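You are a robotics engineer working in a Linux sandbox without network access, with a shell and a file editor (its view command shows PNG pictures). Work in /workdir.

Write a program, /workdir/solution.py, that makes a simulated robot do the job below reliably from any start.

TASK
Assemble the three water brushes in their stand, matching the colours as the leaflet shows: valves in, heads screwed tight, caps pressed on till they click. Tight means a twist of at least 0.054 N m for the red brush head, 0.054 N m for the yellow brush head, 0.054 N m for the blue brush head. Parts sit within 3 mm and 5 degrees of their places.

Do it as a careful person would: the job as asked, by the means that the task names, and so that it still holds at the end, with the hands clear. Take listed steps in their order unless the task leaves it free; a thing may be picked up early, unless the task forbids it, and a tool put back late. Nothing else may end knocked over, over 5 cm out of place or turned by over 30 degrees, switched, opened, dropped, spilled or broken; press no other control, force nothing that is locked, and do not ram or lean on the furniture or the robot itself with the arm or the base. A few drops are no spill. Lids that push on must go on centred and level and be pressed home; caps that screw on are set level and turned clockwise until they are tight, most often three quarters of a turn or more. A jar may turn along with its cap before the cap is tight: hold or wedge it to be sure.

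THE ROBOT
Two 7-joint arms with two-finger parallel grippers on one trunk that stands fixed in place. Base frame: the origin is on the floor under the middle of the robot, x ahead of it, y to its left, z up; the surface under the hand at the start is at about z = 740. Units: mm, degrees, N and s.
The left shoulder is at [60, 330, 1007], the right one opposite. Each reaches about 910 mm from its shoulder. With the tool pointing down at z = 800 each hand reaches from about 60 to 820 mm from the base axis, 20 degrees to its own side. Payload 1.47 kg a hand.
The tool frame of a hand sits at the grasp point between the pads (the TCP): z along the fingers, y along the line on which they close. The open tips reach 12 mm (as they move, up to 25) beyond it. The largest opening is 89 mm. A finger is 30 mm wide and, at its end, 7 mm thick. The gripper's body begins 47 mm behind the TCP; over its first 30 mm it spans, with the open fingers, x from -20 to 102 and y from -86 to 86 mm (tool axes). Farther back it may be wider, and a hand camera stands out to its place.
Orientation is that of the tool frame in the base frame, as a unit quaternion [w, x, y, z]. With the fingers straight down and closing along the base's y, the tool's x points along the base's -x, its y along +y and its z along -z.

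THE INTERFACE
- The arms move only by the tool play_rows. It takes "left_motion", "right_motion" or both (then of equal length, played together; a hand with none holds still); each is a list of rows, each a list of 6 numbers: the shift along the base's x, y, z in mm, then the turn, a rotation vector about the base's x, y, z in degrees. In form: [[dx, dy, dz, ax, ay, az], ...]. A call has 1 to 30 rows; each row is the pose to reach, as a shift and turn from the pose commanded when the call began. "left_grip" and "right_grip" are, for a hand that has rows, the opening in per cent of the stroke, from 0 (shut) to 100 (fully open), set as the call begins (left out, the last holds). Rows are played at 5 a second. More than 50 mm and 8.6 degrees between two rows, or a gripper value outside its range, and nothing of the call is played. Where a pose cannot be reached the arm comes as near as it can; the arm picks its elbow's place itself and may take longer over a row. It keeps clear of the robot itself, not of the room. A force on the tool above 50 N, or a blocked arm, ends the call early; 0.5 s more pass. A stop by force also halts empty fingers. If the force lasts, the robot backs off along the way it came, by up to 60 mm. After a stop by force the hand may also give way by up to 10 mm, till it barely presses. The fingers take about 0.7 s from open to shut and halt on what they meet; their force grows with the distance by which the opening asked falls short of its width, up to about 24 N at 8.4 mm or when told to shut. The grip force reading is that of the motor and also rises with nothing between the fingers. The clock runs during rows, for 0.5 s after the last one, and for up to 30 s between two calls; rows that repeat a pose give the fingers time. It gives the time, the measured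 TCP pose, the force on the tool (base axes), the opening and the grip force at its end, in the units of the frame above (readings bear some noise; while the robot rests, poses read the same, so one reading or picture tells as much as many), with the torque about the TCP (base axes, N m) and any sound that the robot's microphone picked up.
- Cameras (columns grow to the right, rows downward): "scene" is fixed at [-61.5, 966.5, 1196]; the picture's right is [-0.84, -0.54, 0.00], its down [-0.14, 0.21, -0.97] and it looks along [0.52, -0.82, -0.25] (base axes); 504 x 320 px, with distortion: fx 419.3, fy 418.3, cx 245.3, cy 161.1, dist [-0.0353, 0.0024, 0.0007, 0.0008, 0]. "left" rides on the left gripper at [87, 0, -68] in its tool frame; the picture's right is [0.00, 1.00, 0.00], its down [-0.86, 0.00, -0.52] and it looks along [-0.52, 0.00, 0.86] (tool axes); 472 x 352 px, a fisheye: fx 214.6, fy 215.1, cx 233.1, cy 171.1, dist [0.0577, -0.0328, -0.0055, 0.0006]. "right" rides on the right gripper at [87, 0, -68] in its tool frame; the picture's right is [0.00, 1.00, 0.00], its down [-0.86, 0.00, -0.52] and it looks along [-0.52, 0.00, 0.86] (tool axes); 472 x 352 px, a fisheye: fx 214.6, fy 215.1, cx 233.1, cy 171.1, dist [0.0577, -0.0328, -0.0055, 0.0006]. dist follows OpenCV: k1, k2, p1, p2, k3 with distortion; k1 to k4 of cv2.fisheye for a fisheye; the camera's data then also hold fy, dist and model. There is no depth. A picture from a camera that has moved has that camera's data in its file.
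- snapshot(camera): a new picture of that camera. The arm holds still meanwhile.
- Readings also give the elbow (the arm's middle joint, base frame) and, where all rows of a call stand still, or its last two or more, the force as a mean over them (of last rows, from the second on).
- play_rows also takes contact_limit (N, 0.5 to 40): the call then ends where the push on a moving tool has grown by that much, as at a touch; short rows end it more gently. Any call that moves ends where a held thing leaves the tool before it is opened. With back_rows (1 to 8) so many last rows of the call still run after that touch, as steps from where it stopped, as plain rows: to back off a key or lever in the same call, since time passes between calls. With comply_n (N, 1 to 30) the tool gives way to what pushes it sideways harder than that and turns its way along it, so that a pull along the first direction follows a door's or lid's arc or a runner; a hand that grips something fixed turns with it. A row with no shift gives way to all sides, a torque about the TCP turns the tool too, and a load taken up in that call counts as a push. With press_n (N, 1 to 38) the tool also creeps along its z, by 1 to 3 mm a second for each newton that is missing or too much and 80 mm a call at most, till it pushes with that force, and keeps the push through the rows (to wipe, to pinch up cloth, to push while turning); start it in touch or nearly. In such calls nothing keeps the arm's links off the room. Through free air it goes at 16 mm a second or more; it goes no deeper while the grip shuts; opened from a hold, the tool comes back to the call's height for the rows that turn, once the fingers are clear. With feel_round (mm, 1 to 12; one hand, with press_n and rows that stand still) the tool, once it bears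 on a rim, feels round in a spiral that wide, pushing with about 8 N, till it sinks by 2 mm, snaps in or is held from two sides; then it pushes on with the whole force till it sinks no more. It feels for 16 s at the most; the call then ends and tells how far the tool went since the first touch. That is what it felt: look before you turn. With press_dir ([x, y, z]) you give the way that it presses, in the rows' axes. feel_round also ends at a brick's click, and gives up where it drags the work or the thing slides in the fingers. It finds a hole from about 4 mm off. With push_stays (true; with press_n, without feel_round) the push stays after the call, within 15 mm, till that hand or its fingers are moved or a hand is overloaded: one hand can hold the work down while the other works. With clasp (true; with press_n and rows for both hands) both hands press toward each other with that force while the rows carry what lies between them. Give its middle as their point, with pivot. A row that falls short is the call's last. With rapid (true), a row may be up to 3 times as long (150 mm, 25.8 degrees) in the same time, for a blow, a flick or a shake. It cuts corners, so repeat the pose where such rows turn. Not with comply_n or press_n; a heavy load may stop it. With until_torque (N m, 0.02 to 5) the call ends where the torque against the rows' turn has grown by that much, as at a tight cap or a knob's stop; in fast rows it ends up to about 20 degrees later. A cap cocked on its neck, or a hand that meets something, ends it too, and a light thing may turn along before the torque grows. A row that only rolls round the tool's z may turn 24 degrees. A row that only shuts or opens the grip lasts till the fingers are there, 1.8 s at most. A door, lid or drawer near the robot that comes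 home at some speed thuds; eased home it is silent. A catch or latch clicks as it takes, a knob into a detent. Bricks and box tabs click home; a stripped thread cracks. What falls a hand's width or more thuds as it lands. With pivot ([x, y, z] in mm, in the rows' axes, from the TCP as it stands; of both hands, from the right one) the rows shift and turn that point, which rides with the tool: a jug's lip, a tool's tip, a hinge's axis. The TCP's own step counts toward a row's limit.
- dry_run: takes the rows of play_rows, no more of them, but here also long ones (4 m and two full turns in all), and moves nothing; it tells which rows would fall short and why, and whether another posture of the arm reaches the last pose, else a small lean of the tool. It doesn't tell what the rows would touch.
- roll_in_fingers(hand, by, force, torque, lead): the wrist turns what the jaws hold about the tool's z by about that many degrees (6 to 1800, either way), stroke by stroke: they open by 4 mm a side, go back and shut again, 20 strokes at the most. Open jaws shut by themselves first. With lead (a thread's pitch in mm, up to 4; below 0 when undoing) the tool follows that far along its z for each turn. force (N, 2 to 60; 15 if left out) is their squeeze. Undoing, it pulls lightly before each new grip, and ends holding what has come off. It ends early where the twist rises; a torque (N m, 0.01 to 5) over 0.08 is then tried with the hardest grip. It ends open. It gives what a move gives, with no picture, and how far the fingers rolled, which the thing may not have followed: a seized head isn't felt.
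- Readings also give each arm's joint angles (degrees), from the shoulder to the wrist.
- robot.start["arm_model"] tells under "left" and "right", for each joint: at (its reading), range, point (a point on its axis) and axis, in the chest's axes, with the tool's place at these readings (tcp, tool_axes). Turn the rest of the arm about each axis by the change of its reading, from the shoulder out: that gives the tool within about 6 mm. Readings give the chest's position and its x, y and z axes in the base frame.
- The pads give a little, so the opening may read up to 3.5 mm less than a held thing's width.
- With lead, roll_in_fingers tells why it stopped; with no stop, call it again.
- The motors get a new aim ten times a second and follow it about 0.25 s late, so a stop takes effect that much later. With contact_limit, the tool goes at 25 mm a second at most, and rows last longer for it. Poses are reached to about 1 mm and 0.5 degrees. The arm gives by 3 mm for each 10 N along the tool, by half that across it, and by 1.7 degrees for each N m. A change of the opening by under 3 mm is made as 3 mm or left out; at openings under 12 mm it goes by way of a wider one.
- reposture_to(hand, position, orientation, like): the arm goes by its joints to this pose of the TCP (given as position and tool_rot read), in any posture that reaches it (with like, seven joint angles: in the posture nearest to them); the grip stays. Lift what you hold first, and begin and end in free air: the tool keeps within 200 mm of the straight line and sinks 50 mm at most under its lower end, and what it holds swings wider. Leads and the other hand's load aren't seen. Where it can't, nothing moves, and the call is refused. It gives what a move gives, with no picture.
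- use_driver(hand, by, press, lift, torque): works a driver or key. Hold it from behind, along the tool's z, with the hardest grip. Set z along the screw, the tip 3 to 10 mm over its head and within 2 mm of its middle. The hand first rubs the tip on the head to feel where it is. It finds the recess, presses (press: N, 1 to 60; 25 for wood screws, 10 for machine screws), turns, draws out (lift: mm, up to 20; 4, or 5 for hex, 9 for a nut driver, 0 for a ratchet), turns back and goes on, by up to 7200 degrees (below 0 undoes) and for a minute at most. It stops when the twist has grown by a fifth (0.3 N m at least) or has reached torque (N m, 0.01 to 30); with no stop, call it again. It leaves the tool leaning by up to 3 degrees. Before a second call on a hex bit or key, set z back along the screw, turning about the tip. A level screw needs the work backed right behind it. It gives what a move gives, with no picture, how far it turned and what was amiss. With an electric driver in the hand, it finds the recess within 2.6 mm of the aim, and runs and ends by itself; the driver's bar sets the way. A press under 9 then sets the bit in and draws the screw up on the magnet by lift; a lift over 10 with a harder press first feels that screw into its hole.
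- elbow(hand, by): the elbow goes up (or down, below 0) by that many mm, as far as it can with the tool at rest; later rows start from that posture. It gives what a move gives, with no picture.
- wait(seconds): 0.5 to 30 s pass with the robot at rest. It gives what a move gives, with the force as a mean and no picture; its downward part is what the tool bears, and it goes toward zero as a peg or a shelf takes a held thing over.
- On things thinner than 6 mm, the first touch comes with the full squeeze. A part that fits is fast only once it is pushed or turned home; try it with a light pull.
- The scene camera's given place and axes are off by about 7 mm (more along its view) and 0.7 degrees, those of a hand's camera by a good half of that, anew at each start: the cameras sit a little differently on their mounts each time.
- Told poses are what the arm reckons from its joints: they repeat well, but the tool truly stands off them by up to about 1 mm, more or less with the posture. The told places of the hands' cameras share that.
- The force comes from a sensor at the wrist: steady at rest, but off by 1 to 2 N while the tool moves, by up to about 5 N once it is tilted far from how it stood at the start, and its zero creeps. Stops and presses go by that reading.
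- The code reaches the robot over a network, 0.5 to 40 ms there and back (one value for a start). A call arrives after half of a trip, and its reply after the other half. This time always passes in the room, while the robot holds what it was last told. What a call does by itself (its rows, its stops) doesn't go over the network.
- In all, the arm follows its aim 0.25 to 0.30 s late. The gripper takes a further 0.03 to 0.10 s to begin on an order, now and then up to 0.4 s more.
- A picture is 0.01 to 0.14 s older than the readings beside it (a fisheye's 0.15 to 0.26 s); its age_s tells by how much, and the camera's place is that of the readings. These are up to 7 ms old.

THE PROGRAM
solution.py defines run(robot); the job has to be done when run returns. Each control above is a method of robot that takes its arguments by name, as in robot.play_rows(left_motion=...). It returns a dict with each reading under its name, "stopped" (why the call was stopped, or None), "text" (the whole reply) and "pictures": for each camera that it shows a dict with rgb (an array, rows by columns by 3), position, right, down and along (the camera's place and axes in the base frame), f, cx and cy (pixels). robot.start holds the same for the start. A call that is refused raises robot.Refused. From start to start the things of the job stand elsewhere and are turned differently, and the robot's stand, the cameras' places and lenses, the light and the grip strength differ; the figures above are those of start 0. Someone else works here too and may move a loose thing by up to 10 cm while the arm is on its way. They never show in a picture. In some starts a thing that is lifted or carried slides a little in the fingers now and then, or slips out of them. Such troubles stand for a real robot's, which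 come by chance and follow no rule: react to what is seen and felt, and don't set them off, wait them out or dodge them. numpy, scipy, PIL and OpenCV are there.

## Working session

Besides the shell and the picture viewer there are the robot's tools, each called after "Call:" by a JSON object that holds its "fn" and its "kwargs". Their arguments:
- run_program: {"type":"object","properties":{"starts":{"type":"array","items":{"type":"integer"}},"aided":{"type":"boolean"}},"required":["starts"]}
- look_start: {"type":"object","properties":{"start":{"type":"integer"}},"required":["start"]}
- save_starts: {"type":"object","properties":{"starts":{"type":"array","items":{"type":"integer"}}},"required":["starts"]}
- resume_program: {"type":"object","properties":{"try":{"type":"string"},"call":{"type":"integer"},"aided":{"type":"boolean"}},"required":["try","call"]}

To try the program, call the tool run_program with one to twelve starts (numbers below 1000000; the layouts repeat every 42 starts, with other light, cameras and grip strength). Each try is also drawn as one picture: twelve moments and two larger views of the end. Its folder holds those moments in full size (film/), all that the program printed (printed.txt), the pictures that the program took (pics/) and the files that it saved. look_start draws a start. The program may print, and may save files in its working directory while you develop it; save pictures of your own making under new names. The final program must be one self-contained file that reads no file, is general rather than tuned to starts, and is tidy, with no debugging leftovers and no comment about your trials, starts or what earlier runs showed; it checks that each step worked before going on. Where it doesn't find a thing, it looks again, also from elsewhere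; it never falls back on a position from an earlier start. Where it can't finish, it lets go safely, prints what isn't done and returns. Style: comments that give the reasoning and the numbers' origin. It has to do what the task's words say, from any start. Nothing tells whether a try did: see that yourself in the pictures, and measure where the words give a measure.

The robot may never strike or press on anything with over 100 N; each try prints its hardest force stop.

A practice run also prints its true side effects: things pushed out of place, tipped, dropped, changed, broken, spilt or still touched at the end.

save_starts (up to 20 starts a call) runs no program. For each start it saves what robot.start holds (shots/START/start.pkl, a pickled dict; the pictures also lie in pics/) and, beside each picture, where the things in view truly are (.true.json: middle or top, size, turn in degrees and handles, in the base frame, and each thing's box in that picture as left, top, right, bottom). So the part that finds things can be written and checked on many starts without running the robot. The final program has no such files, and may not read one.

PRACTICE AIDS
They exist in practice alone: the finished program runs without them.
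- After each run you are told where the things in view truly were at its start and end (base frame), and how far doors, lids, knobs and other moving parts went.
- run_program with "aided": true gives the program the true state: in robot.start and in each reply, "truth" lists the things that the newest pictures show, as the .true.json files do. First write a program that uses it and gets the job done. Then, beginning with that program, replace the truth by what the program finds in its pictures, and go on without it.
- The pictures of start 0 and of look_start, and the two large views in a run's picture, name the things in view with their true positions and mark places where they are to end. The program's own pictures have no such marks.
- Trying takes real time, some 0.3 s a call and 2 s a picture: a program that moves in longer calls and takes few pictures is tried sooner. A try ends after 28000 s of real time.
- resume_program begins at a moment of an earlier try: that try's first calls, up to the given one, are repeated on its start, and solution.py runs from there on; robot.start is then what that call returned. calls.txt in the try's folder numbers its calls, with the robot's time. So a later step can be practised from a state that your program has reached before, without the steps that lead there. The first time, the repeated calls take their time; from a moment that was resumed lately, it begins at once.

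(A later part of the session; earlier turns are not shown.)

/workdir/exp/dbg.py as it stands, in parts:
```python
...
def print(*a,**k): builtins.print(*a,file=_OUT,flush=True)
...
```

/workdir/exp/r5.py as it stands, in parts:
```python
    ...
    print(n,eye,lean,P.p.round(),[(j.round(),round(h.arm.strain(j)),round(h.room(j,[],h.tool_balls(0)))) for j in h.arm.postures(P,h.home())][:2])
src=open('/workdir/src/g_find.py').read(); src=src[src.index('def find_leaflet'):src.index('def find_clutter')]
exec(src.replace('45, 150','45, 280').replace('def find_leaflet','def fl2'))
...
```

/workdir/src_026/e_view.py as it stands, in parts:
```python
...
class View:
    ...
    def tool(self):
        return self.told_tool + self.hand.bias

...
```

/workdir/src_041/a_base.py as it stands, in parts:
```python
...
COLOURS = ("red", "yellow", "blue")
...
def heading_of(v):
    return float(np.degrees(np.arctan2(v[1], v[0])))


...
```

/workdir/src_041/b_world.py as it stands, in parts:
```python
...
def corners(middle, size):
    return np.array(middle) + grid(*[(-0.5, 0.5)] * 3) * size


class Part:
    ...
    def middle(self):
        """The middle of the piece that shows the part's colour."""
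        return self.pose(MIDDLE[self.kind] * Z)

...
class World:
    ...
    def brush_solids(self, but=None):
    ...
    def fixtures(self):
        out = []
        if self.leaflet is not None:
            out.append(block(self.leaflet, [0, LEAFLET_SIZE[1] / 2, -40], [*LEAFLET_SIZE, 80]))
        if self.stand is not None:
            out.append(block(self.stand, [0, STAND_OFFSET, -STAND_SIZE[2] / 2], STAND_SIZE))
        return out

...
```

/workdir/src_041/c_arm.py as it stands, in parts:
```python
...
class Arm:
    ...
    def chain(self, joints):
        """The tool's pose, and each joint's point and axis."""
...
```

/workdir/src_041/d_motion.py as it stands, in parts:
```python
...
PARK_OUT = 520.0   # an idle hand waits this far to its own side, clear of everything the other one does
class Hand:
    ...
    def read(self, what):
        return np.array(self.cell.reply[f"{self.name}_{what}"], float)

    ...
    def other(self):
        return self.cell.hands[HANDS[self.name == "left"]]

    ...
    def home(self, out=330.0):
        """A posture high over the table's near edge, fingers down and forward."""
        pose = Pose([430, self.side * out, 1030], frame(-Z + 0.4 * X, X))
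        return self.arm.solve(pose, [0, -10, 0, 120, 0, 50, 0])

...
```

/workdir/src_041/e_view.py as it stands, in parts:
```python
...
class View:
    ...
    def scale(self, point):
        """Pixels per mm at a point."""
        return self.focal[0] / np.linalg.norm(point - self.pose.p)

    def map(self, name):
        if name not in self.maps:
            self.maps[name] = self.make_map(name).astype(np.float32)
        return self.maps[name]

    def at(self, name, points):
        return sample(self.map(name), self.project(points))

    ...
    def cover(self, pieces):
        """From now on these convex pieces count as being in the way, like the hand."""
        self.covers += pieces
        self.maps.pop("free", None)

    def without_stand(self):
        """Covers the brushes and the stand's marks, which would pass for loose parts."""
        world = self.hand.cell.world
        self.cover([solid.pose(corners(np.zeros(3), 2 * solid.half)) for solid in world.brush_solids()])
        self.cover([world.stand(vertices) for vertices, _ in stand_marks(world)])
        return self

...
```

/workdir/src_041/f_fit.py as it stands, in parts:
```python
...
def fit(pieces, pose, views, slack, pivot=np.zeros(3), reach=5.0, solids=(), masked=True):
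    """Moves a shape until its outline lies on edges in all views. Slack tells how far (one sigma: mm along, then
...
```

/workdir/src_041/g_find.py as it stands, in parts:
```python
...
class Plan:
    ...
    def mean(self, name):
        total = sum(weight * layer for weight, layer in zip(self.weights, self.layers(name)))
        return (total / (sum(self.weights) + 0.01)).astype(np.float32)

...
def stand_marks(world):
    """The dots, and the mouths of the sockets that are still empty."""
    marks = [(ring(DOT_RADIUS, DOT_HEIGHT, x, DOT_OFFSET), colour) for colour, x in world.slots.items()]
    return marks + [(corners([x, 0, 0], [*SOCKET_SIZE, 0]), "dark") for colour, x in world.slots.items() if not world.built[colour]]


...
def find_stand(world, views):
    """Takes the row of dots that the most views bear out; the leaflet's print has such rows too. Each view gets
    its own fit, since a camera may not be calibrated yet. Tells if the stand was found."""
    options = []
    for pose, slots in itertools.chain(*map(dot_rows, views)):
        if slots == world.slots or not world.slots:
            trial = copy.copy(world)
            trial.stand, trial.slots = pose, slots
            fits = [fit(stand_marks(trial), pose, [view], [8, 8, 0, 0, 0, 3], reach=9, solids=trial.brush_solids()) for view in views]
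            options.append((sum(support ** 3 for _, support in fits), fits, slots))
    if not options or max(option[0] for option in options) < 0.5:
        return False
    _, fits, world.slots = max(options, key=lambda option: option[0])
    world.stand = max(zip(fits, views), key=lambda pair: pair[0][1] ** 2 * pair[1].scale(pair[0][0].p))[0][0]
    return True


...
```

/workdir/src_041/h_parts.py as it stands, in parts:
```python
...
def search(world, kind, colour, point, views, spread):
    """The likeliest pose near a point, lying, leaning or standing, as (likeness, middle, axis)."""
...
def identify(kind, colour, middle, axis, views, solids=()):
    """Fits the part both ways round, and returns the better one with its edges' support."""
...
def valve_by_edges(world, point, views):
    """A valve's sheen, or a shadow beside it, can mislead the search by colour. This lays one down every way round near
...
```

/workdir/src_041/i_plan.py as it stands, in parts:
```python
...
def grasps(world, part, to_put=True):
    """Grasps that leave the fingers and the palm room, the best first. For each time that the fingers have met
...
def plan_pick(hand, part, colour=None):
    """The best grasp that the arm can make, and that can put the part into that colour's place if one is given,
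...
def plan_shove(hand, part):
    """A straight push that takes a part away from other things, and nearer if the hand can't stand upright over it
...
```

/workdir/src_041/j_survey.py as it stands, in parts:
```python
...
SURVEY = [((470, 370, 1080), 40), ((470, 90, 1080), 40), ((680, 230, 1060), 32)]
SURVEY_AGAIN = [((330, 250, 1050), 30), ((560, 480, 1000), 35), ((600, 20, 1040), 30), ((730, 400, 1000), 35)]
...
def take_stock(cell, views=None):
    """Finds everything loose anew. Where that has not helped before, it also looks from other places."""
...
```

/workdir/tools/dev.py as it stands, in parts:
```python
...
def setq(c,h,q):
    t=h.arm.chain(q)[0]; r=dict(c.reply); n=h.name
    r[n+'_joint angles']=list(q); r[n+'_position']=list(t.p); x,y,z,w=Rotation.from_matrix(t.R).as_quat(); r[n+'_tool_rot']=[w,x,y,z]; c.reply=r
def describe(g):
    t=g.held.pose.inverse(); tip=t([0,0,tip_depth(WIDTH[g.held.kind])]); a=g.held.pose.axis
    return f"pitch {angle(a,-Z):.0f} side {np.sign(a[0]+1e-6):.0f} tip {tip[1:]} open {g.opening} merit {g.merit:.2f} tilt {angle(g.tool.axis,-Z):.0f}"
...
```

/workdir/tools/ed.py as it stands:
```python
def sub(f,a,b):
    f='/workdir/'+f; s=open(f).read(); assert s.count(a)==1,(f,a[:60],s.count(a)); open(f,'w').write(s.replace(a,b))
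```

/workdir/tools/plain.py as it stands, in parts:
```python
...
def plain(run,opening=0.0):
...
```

View /workdir/v/s203.png

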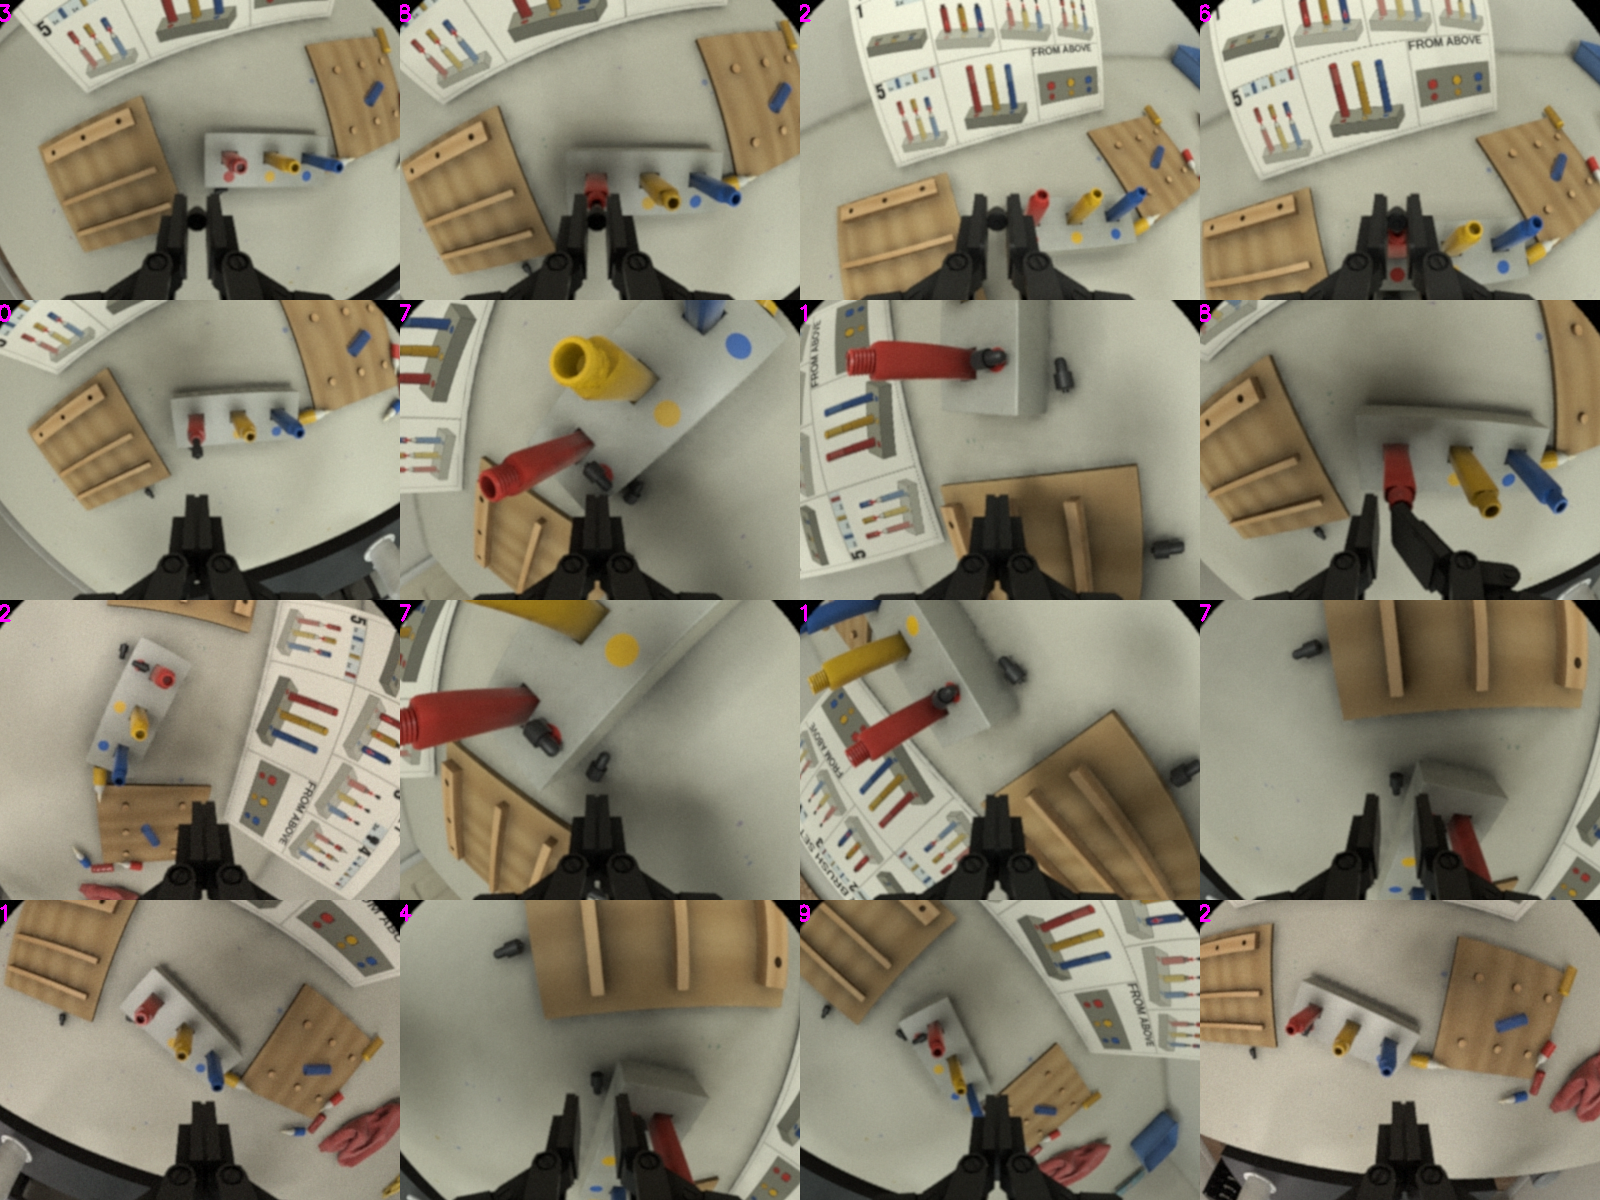

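```bash
cd /workdir; export OMP_NUM_THREADS=1; cat > exp/r19.py <<'EOF'
exec(open('/workdir/tools/plain.py').read())
c,V,sv=plain('043_start203'); w=c.world; N={v.n:v for v in V}
w.built={k:['barrel'] for k in COLOURS}; st0=w.stand
for a,b in ((311,370),(389,447),(455,517),(975,1010),(975,1031)):
    vs=[v for v in V if a<v.n<b]; print([v.n for v in vs]); t=time.time(); out=[]
    for i,(pose,slots) in enumerate(itertools.chain([(st0,w.slots)],*map(dot_rows,vs))):
        if slots==w.slots:
            trial=copy.copy(w); trial.stand=pose
            fits=[fit(stand_marks(trial),pose,[v],[8,8,0,0,0,3],reach=9,solids=trial.brush_solids()) for v in vs]
            best=max(zip(fits,vs),key=lambda p:p[0][1]**2*p[1].scale(p[0][0].p))[0][0]
            out.append((round(sum(s**3 for _,s in fits),2),i,(best.p-st0.p).round(1),[round(s,1) for _,s in fits]))
    for o in [out[0]]+sorted(out[1:],key=lambda o:-o[0])[:3]: print('  ',o)
    print('  ',round(time.time()-t,1))
EOF
python exp/r19.py
```

```text
left True [-0.25  3.25 -5.1 ]
right True [-2.31 -1.56  0.57]
[319, 322, 325, 330, 334, 339, 342, 347, 350, 354, 359, 364, 368]
   (4.2, 0, array([-0.6,  0.7, -0. ]), [0.7, 0.7, 0.7, 0.9, 0.0, 0.7, 0.2, 0.6, 0.7, 1.0, 0.6, 0.0, 0.7])
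   (1.69, 8, array([ 20.4, -11.9,   0. ]), [0.6, 0.5, 0.3, 0.6, 0.0, 0.2, 0.5, 0.2, 0.6, 0.5, 0.8, 0.0, 0.2])
   (1.6, 4, array([ 13.3, -69.5,   0. ]), [0.3, 0.4, 0.3, 0.7, 0.0, 0.3, 0.0, 0.3, 0.4, 0.3, 1.0, 0.0, 0.3])
   (1.52, 6, array([ 20.2, -10.8,   0. ]), [0.6, 0.5, 0.3, 0.6, 0.0, 0.2, 0.5, 0.2, 0.6, 0.4, 0.8, 0.0, 0.2])
   2.7
[396, 400, 403, 408, 412, 416, 420, 425, 428, 432, 437, 441, 445]
   (4.5, 0, array([-1.1,  0.9, -0. ]), [0.7, 0.8, 0.7, 0.8, 0.0, 0.7, 0.4, 0.7, 0.8, 0.9, 0.8, 0.0, 0.8])
   (1.8, 10, array([ 20. , -11.9,   0. ]), [0.6, 0.5, 0.4, 0.5, 0.0, 0.2, 0.6, 0.3, 0.5, 0.5, 0.9, 0.0, 0.3])
   (1.62, 8, array([ 20. , -11.7,   0. ]), [0.6, 0.5, 0.4, 0.6, 0.0, 0.1, 0.5, 0.3, 0.5, 0.4, 0.9, 0.0, 0.3])
   (1.59, 4, array([ 12.7, -69.2,   0. ]), [0.3, 0.4, 0.3, 0.8, 0.0, 0.3, 0.0, 0.3, 0.4, 0.4, 0.9, 0.0, 0.3])
   2.9
[460, 466, 469, 472, 477, 482, 486, 489, 494, 497, 501, 506, 510, 515]
   (4.45, 0, array([-1.3,  0.6, -0. ]), [0.0, 0.8, 0.8, 0.7, 0.8, 0.0, 0.7, 0.3, 0.6, 0.8, 0.9, 0.7, 0.0, 0.7])
   (1.78, 14, array([ 20. , -11.7,   0. ]), [0.0, 0.6, 0.4, 0.4, 0.5, 0.0, 0.2, 0.6, 0.3, 0.5, 0.4, 0.9, 0.0, 0.2])
   (1.67, 4, array([ 19.9, -12. ,   0. ]), [0.0, 0.6, 0.4, 0.3, 0.5, 0.0, 0.2, 0.6, 0.3, 0.5, 0.4, 0.9, 0.0, 0.3])
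   (1.65, 12, array([ 19.9, -11.2,   0. ]), [0.0, 0.6, 0.5, 0.3, 0.5, 0.0, 0.2, 0.5, 0.3, 0.5, 0.3, 0.9, 0.0, 0.2])
   3.7
[978, 984, 994, 999, 1006, 1009]
   (1.4, 0, array([-1.2, -0. , -0. ]), [0.0, 0.6, 0.4, 0.7, 0.7, 0.7])
   (0.41, 6, array([ 20.6, -10. ,   0. ]), [0.0, 0.0, 0.4, 0.6, 0.5, 0.3])
   (0.39, 2, array([22.7, -5.6,  0. ]), [0.0, 0.0, 0.4, 0.6, 0.5, 0.3])
   (0.0, 4, array([ 36.5, -31.9,   0. ]), [0.0, 0.1, 0.0, 0.2, 0.1, 0.0])
   1.1
[978, 984, 994, 999, 1006, 1009, 1017, 1023, 1027, 1030]
   (2.44, 0, array([-1.2,  0.8, -0. ]), [0.0, 0.6, 0.4, 0.7, 0.7, 0.7, 0.9, 0.0, 0.7, 0.2])
   (0.81, 6, array([22.8, -5. ,  0. ]), [0.0, 0.0, 0.4, 0.6, 0.5, 0.3, 0.5, 0.0, 0.2, 0.6])
   (0.79, 2, array([24.1, -5.3,  0. ]), [0.0, 0.0, 0.4, 0.6, 0.5, 0.3, 0.5, 0.0, 0.2, 0.6])
   (0.05, 4, array([ 43.1, -30. ,   0. ]), [0.0, 0.1, 0.0, 0.2, 0.1, 0.0, 0.3, 0.0, 0.2, 0.0])
   1.6
```

```bash
cd /workdir; export OMP_NUM_THREADS=1; python - <<'EOF'
exec(open('tools/ed.py').read())
sub('src/g_find.py','''    """Takes the row of dots that the most views bear out; the leaflet's print has such rows too. Each view gets
    its own fit, since a camera may not be calibrated yet. Tells if the stand was found."""
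    options = []
    for pose, slots in itertools.chain(*map(dot_rows, views)):
''','''    """Takes the row of dots that the most views bear out; the leaflet's print and the barrels make such rows too.
    Each view gets its own fit, since a camera may not be calibrated yet. Tells if the stand was found."""
    options = []
    last_seen = [(world.stand, world.slots)] if world.slots else []   # there is no whole row if a part has fallen on a dot
    for pose, slots in itertools.chain(last_seen, *map(dot_rows, views)):
''')
EOF
./build.sh; cat > exp/r20.py <<'EOF'
exec(open('/workdir/tools/plain.py').read())
c,V,sv=plain('043_start203'); w=c.world; N={v.n:v for v in V}
w.built={k:['barrel'] for k in COLOURS}; st0=w.stand
vs=[v for v in V if 311<v.n<370]
for d in ([0,0,0],[20,-12,0],[-20,12,0],[-19,-53,0],[60,40,0],[12,5,0],[-70,70,0]):
    w.stand=st0+np.array(d,float); print(d,find_stand(w,vs),(w.stand.p-st0.p).round(1))
take_stock(c,vs); print([f'{p} {p.middle.round()}' for p in w.loose if p.kind=='valve'])
h=c.hands['left']; setq(c,h,h.home()); setq(c,h.other,h.other.home(PARK_OUT))
for P,pr in (([641,55,782.],(377,381)),([617,71,746.],(587,591))):
    views=[N[n].without_stand() for n in pr]; P=np.array(P)
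    sc,m,a=search(w,'valve',None,P,views,12); seen,s=identify('valve',None,m,a,views,w.fixtures()); print(round(sc,2),round(s,2),seen.middle,seen.pose.axis)
    p=min(w.loose,key=lambda p:np.linalg.norm(p.middle-P)); p.pose=seen.pose
    for col in ('red',None):
        r=plan_pick(h,p,col); print('  ',col,len(grasps(w,p,col is not None)),r and describe(r[0]))
EOF
cat > exp/r21.py <<'EOF'
exec(open('/workdir/tools/plain.py').read())
for s,true in ((184,None),(196,None),(216,None),(207,None)):
    run=glob.glob(f'/workdir/runs/04[023]_start{s}')[0].split('/')[-1]
    c,V,sv=plain(run); w=c.world; st0=w.stand; print(run,st0.p.round(1),round(heading_of(st0.R[:,0]),1))
    if s==184:
        far=[v for v in V[18:] if v.pose.p[2]>990 and abs(v.tool.R[1,1])>0.999 and min(np.linalg.norm(v.pose.p*[1,v.hand.side,1]-e) for e,_ in SURVEY+SURVEY_AGAIN)<15]
        groups=[]
        for v in far:
            if groups and v.n-groups[-1][-1].n<14: groups[-1].append(v)
            else: groups.append([v])
        w.built={k:['barrel'] for k in COLOURS}
        for g in groups:
            w.stand=st0; print('  ',[v.n for v in g],find_stand(w,g),w.stand.p.round(1),round(heading_of(w.stand.R[:,0]),1))
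EOF
(python exp/r20.py > /tmp/a.txt 2>&1 &  python exp/r21.py > /tmp/b.txt 2>&1; wait); cat /tmp/a.txt /tmp/b.txt
```

```text
2235 solution.py
left True [-0.25  3.25 -5.1 ]
right True [-2.31 -1.56  0.57]
[0, 0, 0] True [-0.6  0.7 -0. ]
[20, -12, 0] True [ 20.3 -12.2   0. ]
[-20, 12, 0] True [ 20.4 -11.9   0. ]
[-19, -53, 0] True [ 20.4 -11.9   0. ]
[60, 40, 0] True [ 20.4 -11.9   0. ]
[12, 5, 0] True [ 0.5  0.  -0. ]
[-70, 70, 0] True [ 20.4 -11.9   0. ]
['valve [570. 186. 746.]', 'valve [617.  74. 745.]', 'valve [833. -11. 772.]']
0.75 0.45 [643.65  53.28 783.06] [-0.84  0.55  0.  ]
   red 150 pitch 70 side 1 tip [-7.5 26. ] open 20.4 merit 1.12 tilt 20
   None 279 pitch 70 side -1 tip [-3.75 13.  ] open 20.4 merit 1.29 tilt 20
0.42 0.47 [617.2   73.16 745.33] [ 0.29  0.96 -0.  ]
   red 6 pitch 90 side 1 tip [-3. 26.] open 20.4 merit 0.93 tilt 0
   None 91 pitch 70 side 1 tip [1.5 2. ] open 20.4 merit 0.98 tilt 20
left False [-2.33  3.71 -4.25]
right True [-0.04 -1.14  6.26]
040_start184 [511.4 -61.  776. ] 84.1
   [95, 99, 103] True [511.3 -61.  776. ] 83.9
   [343, 346, 351, 356, 360, 364, 367, 373, 376, 380, 385, 389, 394, 397] True [510.8 -61.  776. ] 84.9
left True [1.38 0.24 5.14]
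right True [-0.07  3.2   0.44]
042_start196 [520.3  -3.9 776. ] -68.6
left True [ 1.88 -0.95 -3.27]
right True [-1.05 -0.31  7.52]
043_start216 [676.   42.5 776. ] 20.3
left True [-4.37  1.17 -6.3 ]
right True [-1.97 -2.22  0.17]
043_start207 [640.   53.5 776. ] -167.9
```

```bash
cd /workdir; export OMP_NUM_THREADS=1; cat > exp/r20.py <<'EOF'
exec(open('/workdir/tools/plain.py').read())
c,V,sv=plain('043_start203'); w=c.world; N={v.n:v for v in V}
w.built={k:['barrel'] for k in COLOURS}; st0=w.stand
vs=[v for v in V if 311<v.n<370]
print(find_stand(w,vs),(w.stand.p-st0.p).round(1))
take_stock(c,vs); print([f'{p} {p.middle.round()}' for p in w.loose if p.kind=='valve'])
h=c.hands['left']; setq(c,h,h.home()); setq(c,h.other,h.other.home(PARK_OUT))
for P,pr in (([641,55,782.],(377,381)),([641,55,782.],(587,591)),([617,71,746.],(587,591))):
    views=[N[n].without_stand() for n in pr]; P=np.array(P)
    sc,m,a=search(w,'valve',None,P,views,12); seen,s=identify('valve',None,m,a,views,w.fixtures()); print(round(sc,2),round(s,2),seen.middle,seen.pose.axis)
    e=valve_by_edges(w,P,views); print('   edges',e and (e.middle,e.pose.axis))
    p=e or seen; w.loose=[q for q in w.loose if np.linalg.norm(q.middle-P)>12]+[p]
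    for col in ('red',None):
        r=plan_pick(h,p,col); print('  ',col,len(grasps(w,p,col is not None)),r and describe(r[0]))
EOF
python exp/r20.py
```

```text
left True [-0.25  3.25 -5.1 ]
right True [-2.31 -1.56  0.57]
True [-0.6  0.7 -0. ]
['valve [570. 186. 746.]', 'valve [617.  74. 746.]', 'valve [833. -11. 772.]']
0.9 0.45 [632.4   60.86 784.33] [0. 0. 1.]
   edges (array([641.71,  55.52, 780.49]), array([ 0.97, -0.26, -0.  ]))
   red 0 None
   None 0 None
0.91 1.0 [641.44  55.13 781.58] [ 0.95 -0.31 -0.  ]
   edges None
   red 0 None
   None 2 pitch 86 side 1 tip [-1.49  4.83] open 27 merit -0.72 tilt 8
0.42 0.47 [617.2   73.16 745.33] [ 0.29  0.96 -0.  ]
   edges (array([615.69,  73.48, 744.88]), array([ 0.1 ,  0.99, -0.  ]))
   red 0 None
   None 2 pitch 90 side 1 tip [-3. 11.] open 31 merit 0.67 tilt 0
```

```bash
cd /workdir; export OMP_NUM_THREADS=1; python - <<'EOF'
exec(open('tools/ed.py').read())
sub('src/e_view.py','''        """Covers the brushes and the stand's marks, which would pass for loose parts."""
        world = self.hand.cell.world
        self.cover([solid.pose(corners(np.zeros(3), 2 * solid.half)) for solid in world.brush_solids()])
        self.cover([world.stand(vertices) for vertices, _ in stand_marks(world)])
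''','''        """Covers the brushes and the stand's marks, which would pass for loose parts. A dot that shows little colour
        may have a valve lying on it, and stays in sight."""
        world = self.hand.cell.world
        self.cover([solid.pose(corners(np.zeros(3), 2 * solid.half)) for solid in world.brush_solids()])
        for vertices, material in stand_marks(world):
            inner = world.stand((vertices + vertices.mean(axis=0)) / 2)
            if material == "dark" or self.at("colourful", inner).mean() > 0.7:
                self.cover([world.stand(vertices)])
''')
EOF
./build.sh; cat > exp/r20.py <<'EOF'
exec(open('/workdir/tools/plain.py').read())
c,V,sv=plain('043_start203'); w=c.world; N={v.n:v for v in V}
w.built={k:['barrel'] for k in COLOURS}; st0=w.stand
for a,b in ((311,370),(389,447)):
    vs=[v for v in V if a<v.n<b]
    if a==311: vs=[v for v in vs if min(np.linalg.norm(v.pose.p*[1,v.hand.side,1]-e) for e,_ in SURVEY)<15]
    print(len(vs),find_stand(w,vs),(w.stand.p-st0.p).round(1))
    print([[round(float(v.at('colourful',w.stand((x+x.mean(0))/2)).mean()),1) for x,_ in stand_marks(w)] for v in vs])
    take_stock(c,vs); print([f'{p} {p.middle.round()}' for p in w.loose])
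h=c.hands['left']; setq(c,h,h.home()); setq(c,h.other,h.other.home(PARK_OUT))
for P,pr in (([641,55,782.],(377,381)),):
    views=[N[n].without_stand() for n in pr]; P=np.array(P)
    sc,m,a=search(w,'valve',None,P,views,12); seen,s=identify('valve',None,m,a,views,w.fixtures()); print(round(sc,2),round(s,2),seen.middle,seen.pose.axis)
    p=seen; w.loose=[q for q in w.loose if q.kind!='valve']+[p]
    for built in (['barrel'],['barrel','valve']):
        w.built['yellow']=w.built['blue']=built
        for hh in (h,h.other):
            r=plan_pick(hh,p,None); print('  ',hh.name,len(grasps(w,p,False)),r and describe(r[0]))
            r=plan_shove(hh,p); print('  shove',r and (r[1].p,r[1].axis,r[1].R[:,1],r[2]))
EOF
cat > exp/r21.py <<'EOF'
exec(open('/workdir/tools/plain.py').read())
for run in sorted(glob.glob('/workdir/runs/04[23]_start*'))[::2]:
    c,V,sv=plain(run.split('/')[-1]); w=c.world; out=[]
    for v in sv+V[18:24]:
        for x,m in stand_marks(w):
            if m!='dark' and v.at('free',w.stand(x)).min()>0.99: out.append((round(float(v.at('colourful',w.stand((x+x.mean(0))/2)).mean()),2),m,v.n))
    print(run[-3:],len(out),sorted(out)[:4])
EOF
(python exp/r20.py > /tmp/a.txt 2>&1 &  python exp/r21.py > /tmp/b.txt 2>&1; wait); cat /tmp/a.txt; grep -v "^left\|^right" /tmp/b.txt
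```

```text
2239 solution.py
left True [-0.25  3.25 -5.1 ]
right True [-2.31 -1.56  0.57]
6 True [-0.6  0.7 -0. ]
[[0.6, 1.0, 0.9], [0.5, 1.0, 1.0], [0.4, 1.0, 1.0], [0.4, 1.0, 1.0], [0.6, 1.0, 1.0], [1.0, 0.9, 1.0]]
['red head [ 655. -326.  759.]', 'blue head [ 546. -320.  751.]', 'red cap [ 582. -345.  750.]', 'yellow head [ 595. -108.  752.]', 'blue cap [ 683. -235.  759.]', 'yellow cap [ 776. -318.  758.]', 'valve [570. 185. 746.]', 'valve [617.  73. 746.]', 'valve [643.  54. 781.]']
13 True [-1.1  1.2 -0. ]
[[0.5, 1.0, 0.9], [0.4, 1.0, 1.0], [0.5, 1.0, 1.0], [0.0, 1.0, 1.0], [0.2, 0.0, 0.0], [0.3, 1.0, 1.0], [0.5, 0.9, 0.0], [0.2, 1.0, 1.0], [0.5, 1.0, 1.0], [1.0, 0.8, 1.0], [0.2, 1.0, 1.0], [1.0, 0.1, 0.5], [0.3, 1.0, 1.0]]
['blue head [ 546. -320.  751.]', 'red cap [ 582. -345.  751.]', 'red head [ 655. -327.  759.]', 'yellow head [ 594. -109.  751.]', 'blue cap [ 684. -235.  759.]', 'yellow cap [ 776. -318.  758.]', 'valve [570. 186. 746.]', 'valve [617.  74. 745.]', 'valve [643.  55. 782.]']
0.66 0.69 [644.94  53.54 782.09] [-0.91  0.41 -0.  ]
   left 2 pitch 94 side -1 tip [-2.23 25.88] open 22 merit -0.90 tilt 8
  shove None
   right 2 None
  shove None
   left 2 pitch 94 side -1 tip [-2.23 25.88] open 22 merit -0.90 tilt 8
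  shove None
   right 2 None
  shove None
188 34 [(0.93, 'red', 60), (0.97, 'red', 129), (0.98, 'blue', 60), (0.98, 'yellow', 60)]
190 25 [(0.86, 'red', 18), (0.96, 'yellow', 18), (0.97, 'red', 26), (0.98, 'blue', 18)]
192 23 [(0.89, 'red', 18), (0.97, 'blue', 18), (0.99, 'red', 26), (1.0, 'blue', 22)]
194 24 [(0.0, 'blue', 121), (0.98, 'blue', 18), (0.98, 'red', 62), (0.99, 'red', 18)]
196 34 [(0.74, 'red', 116), (0.99, 'red', 105), (1.0, 'blue', 18), (1.0, 'blue', 22)]
198 30 [(0.9, 'red', 26), (0.96, 'yellow', 26), (0.98, 'blue', 26), (1.0, 'blue', 22)]
200 32 [(0.99, 'blue', 106), (1.0, 'blue', 18), (1.0, 'blue', 22), (1.0, 'blue', 26)]
202 26 [(0.89, 'red', 15), (0.95, 'yellow', 127), (0.97, 'blue', 15), (0.97, 'yellow', 15)]
204 28 [(0.2, 'yellow', 121), (0.93, 'blue', 18), (0.98, 'red', 100), (0.98, 'red', 104)]
206 30 [(0.78, 'yellow', 117), (0.91, 'yellow', 106), (0.95, 'red', 18), (0.98, 'blue', 106)]
208 30 [(0.0, 'blue', 117), (0.91, 'blue', 106), (0.97, 'red', 64), (0.97, 'red', 106)]
218 34 [(0.01, 'red', 119), (0.92, 'red', 18), (0.93, 'blue', 102), (0.94, 'blue', 107)]
```

```bash
cd /workdir; cp solution.py solution_044.py; cp -r src src_044; diff solution_042.py solution.py
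```

```text
801c801,802
<         """Covers the brushes and the stand's marks, which would pass for loose parts."""
---
>         """Covers the brushes and the stand's marks, which would pass for loose parts. A dot that shows little colour
>         may have a valve lying on it, and stays in sight."""
804c805,808
<         self.cover([world.stand(vertices) for vertices, _ in stand_marks(world)])
---
>         for vertices, material in stand_marks(world):
>             inner = world.stand((vertices + vertices.mean(axis=0)) / 2)
>             if material == "dark" or self.at("colourful", inner).mean() > 0.7:
>                 self.cover([world.stand(vertices)])
984,985c988,989
<     """Takes the row of dots that the most views bear out; the leaflet's print has such rows too. Each view gets
<     its own fit, since a camera may not be calibrated yet. Tells if the stand was found."""
---
>     """Takes the row of dots that the most views bear out; the leaflet's print and the barrels make such rows too.
>     Each view gets its own fit, since a camera may not be calibrated yet. Tells if the stand was found."""
987c991,992
<     for pose, slots in itertools.chain(*map(dot_rows, views)):
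---
>     last_seen = [(world.stand, world.slots)] if world.slots else []   # there is no whole row if a part has fallen on a dot
>     for pose, slots in itertools.chain(last_seen, *map(dot_rows, views)):
```

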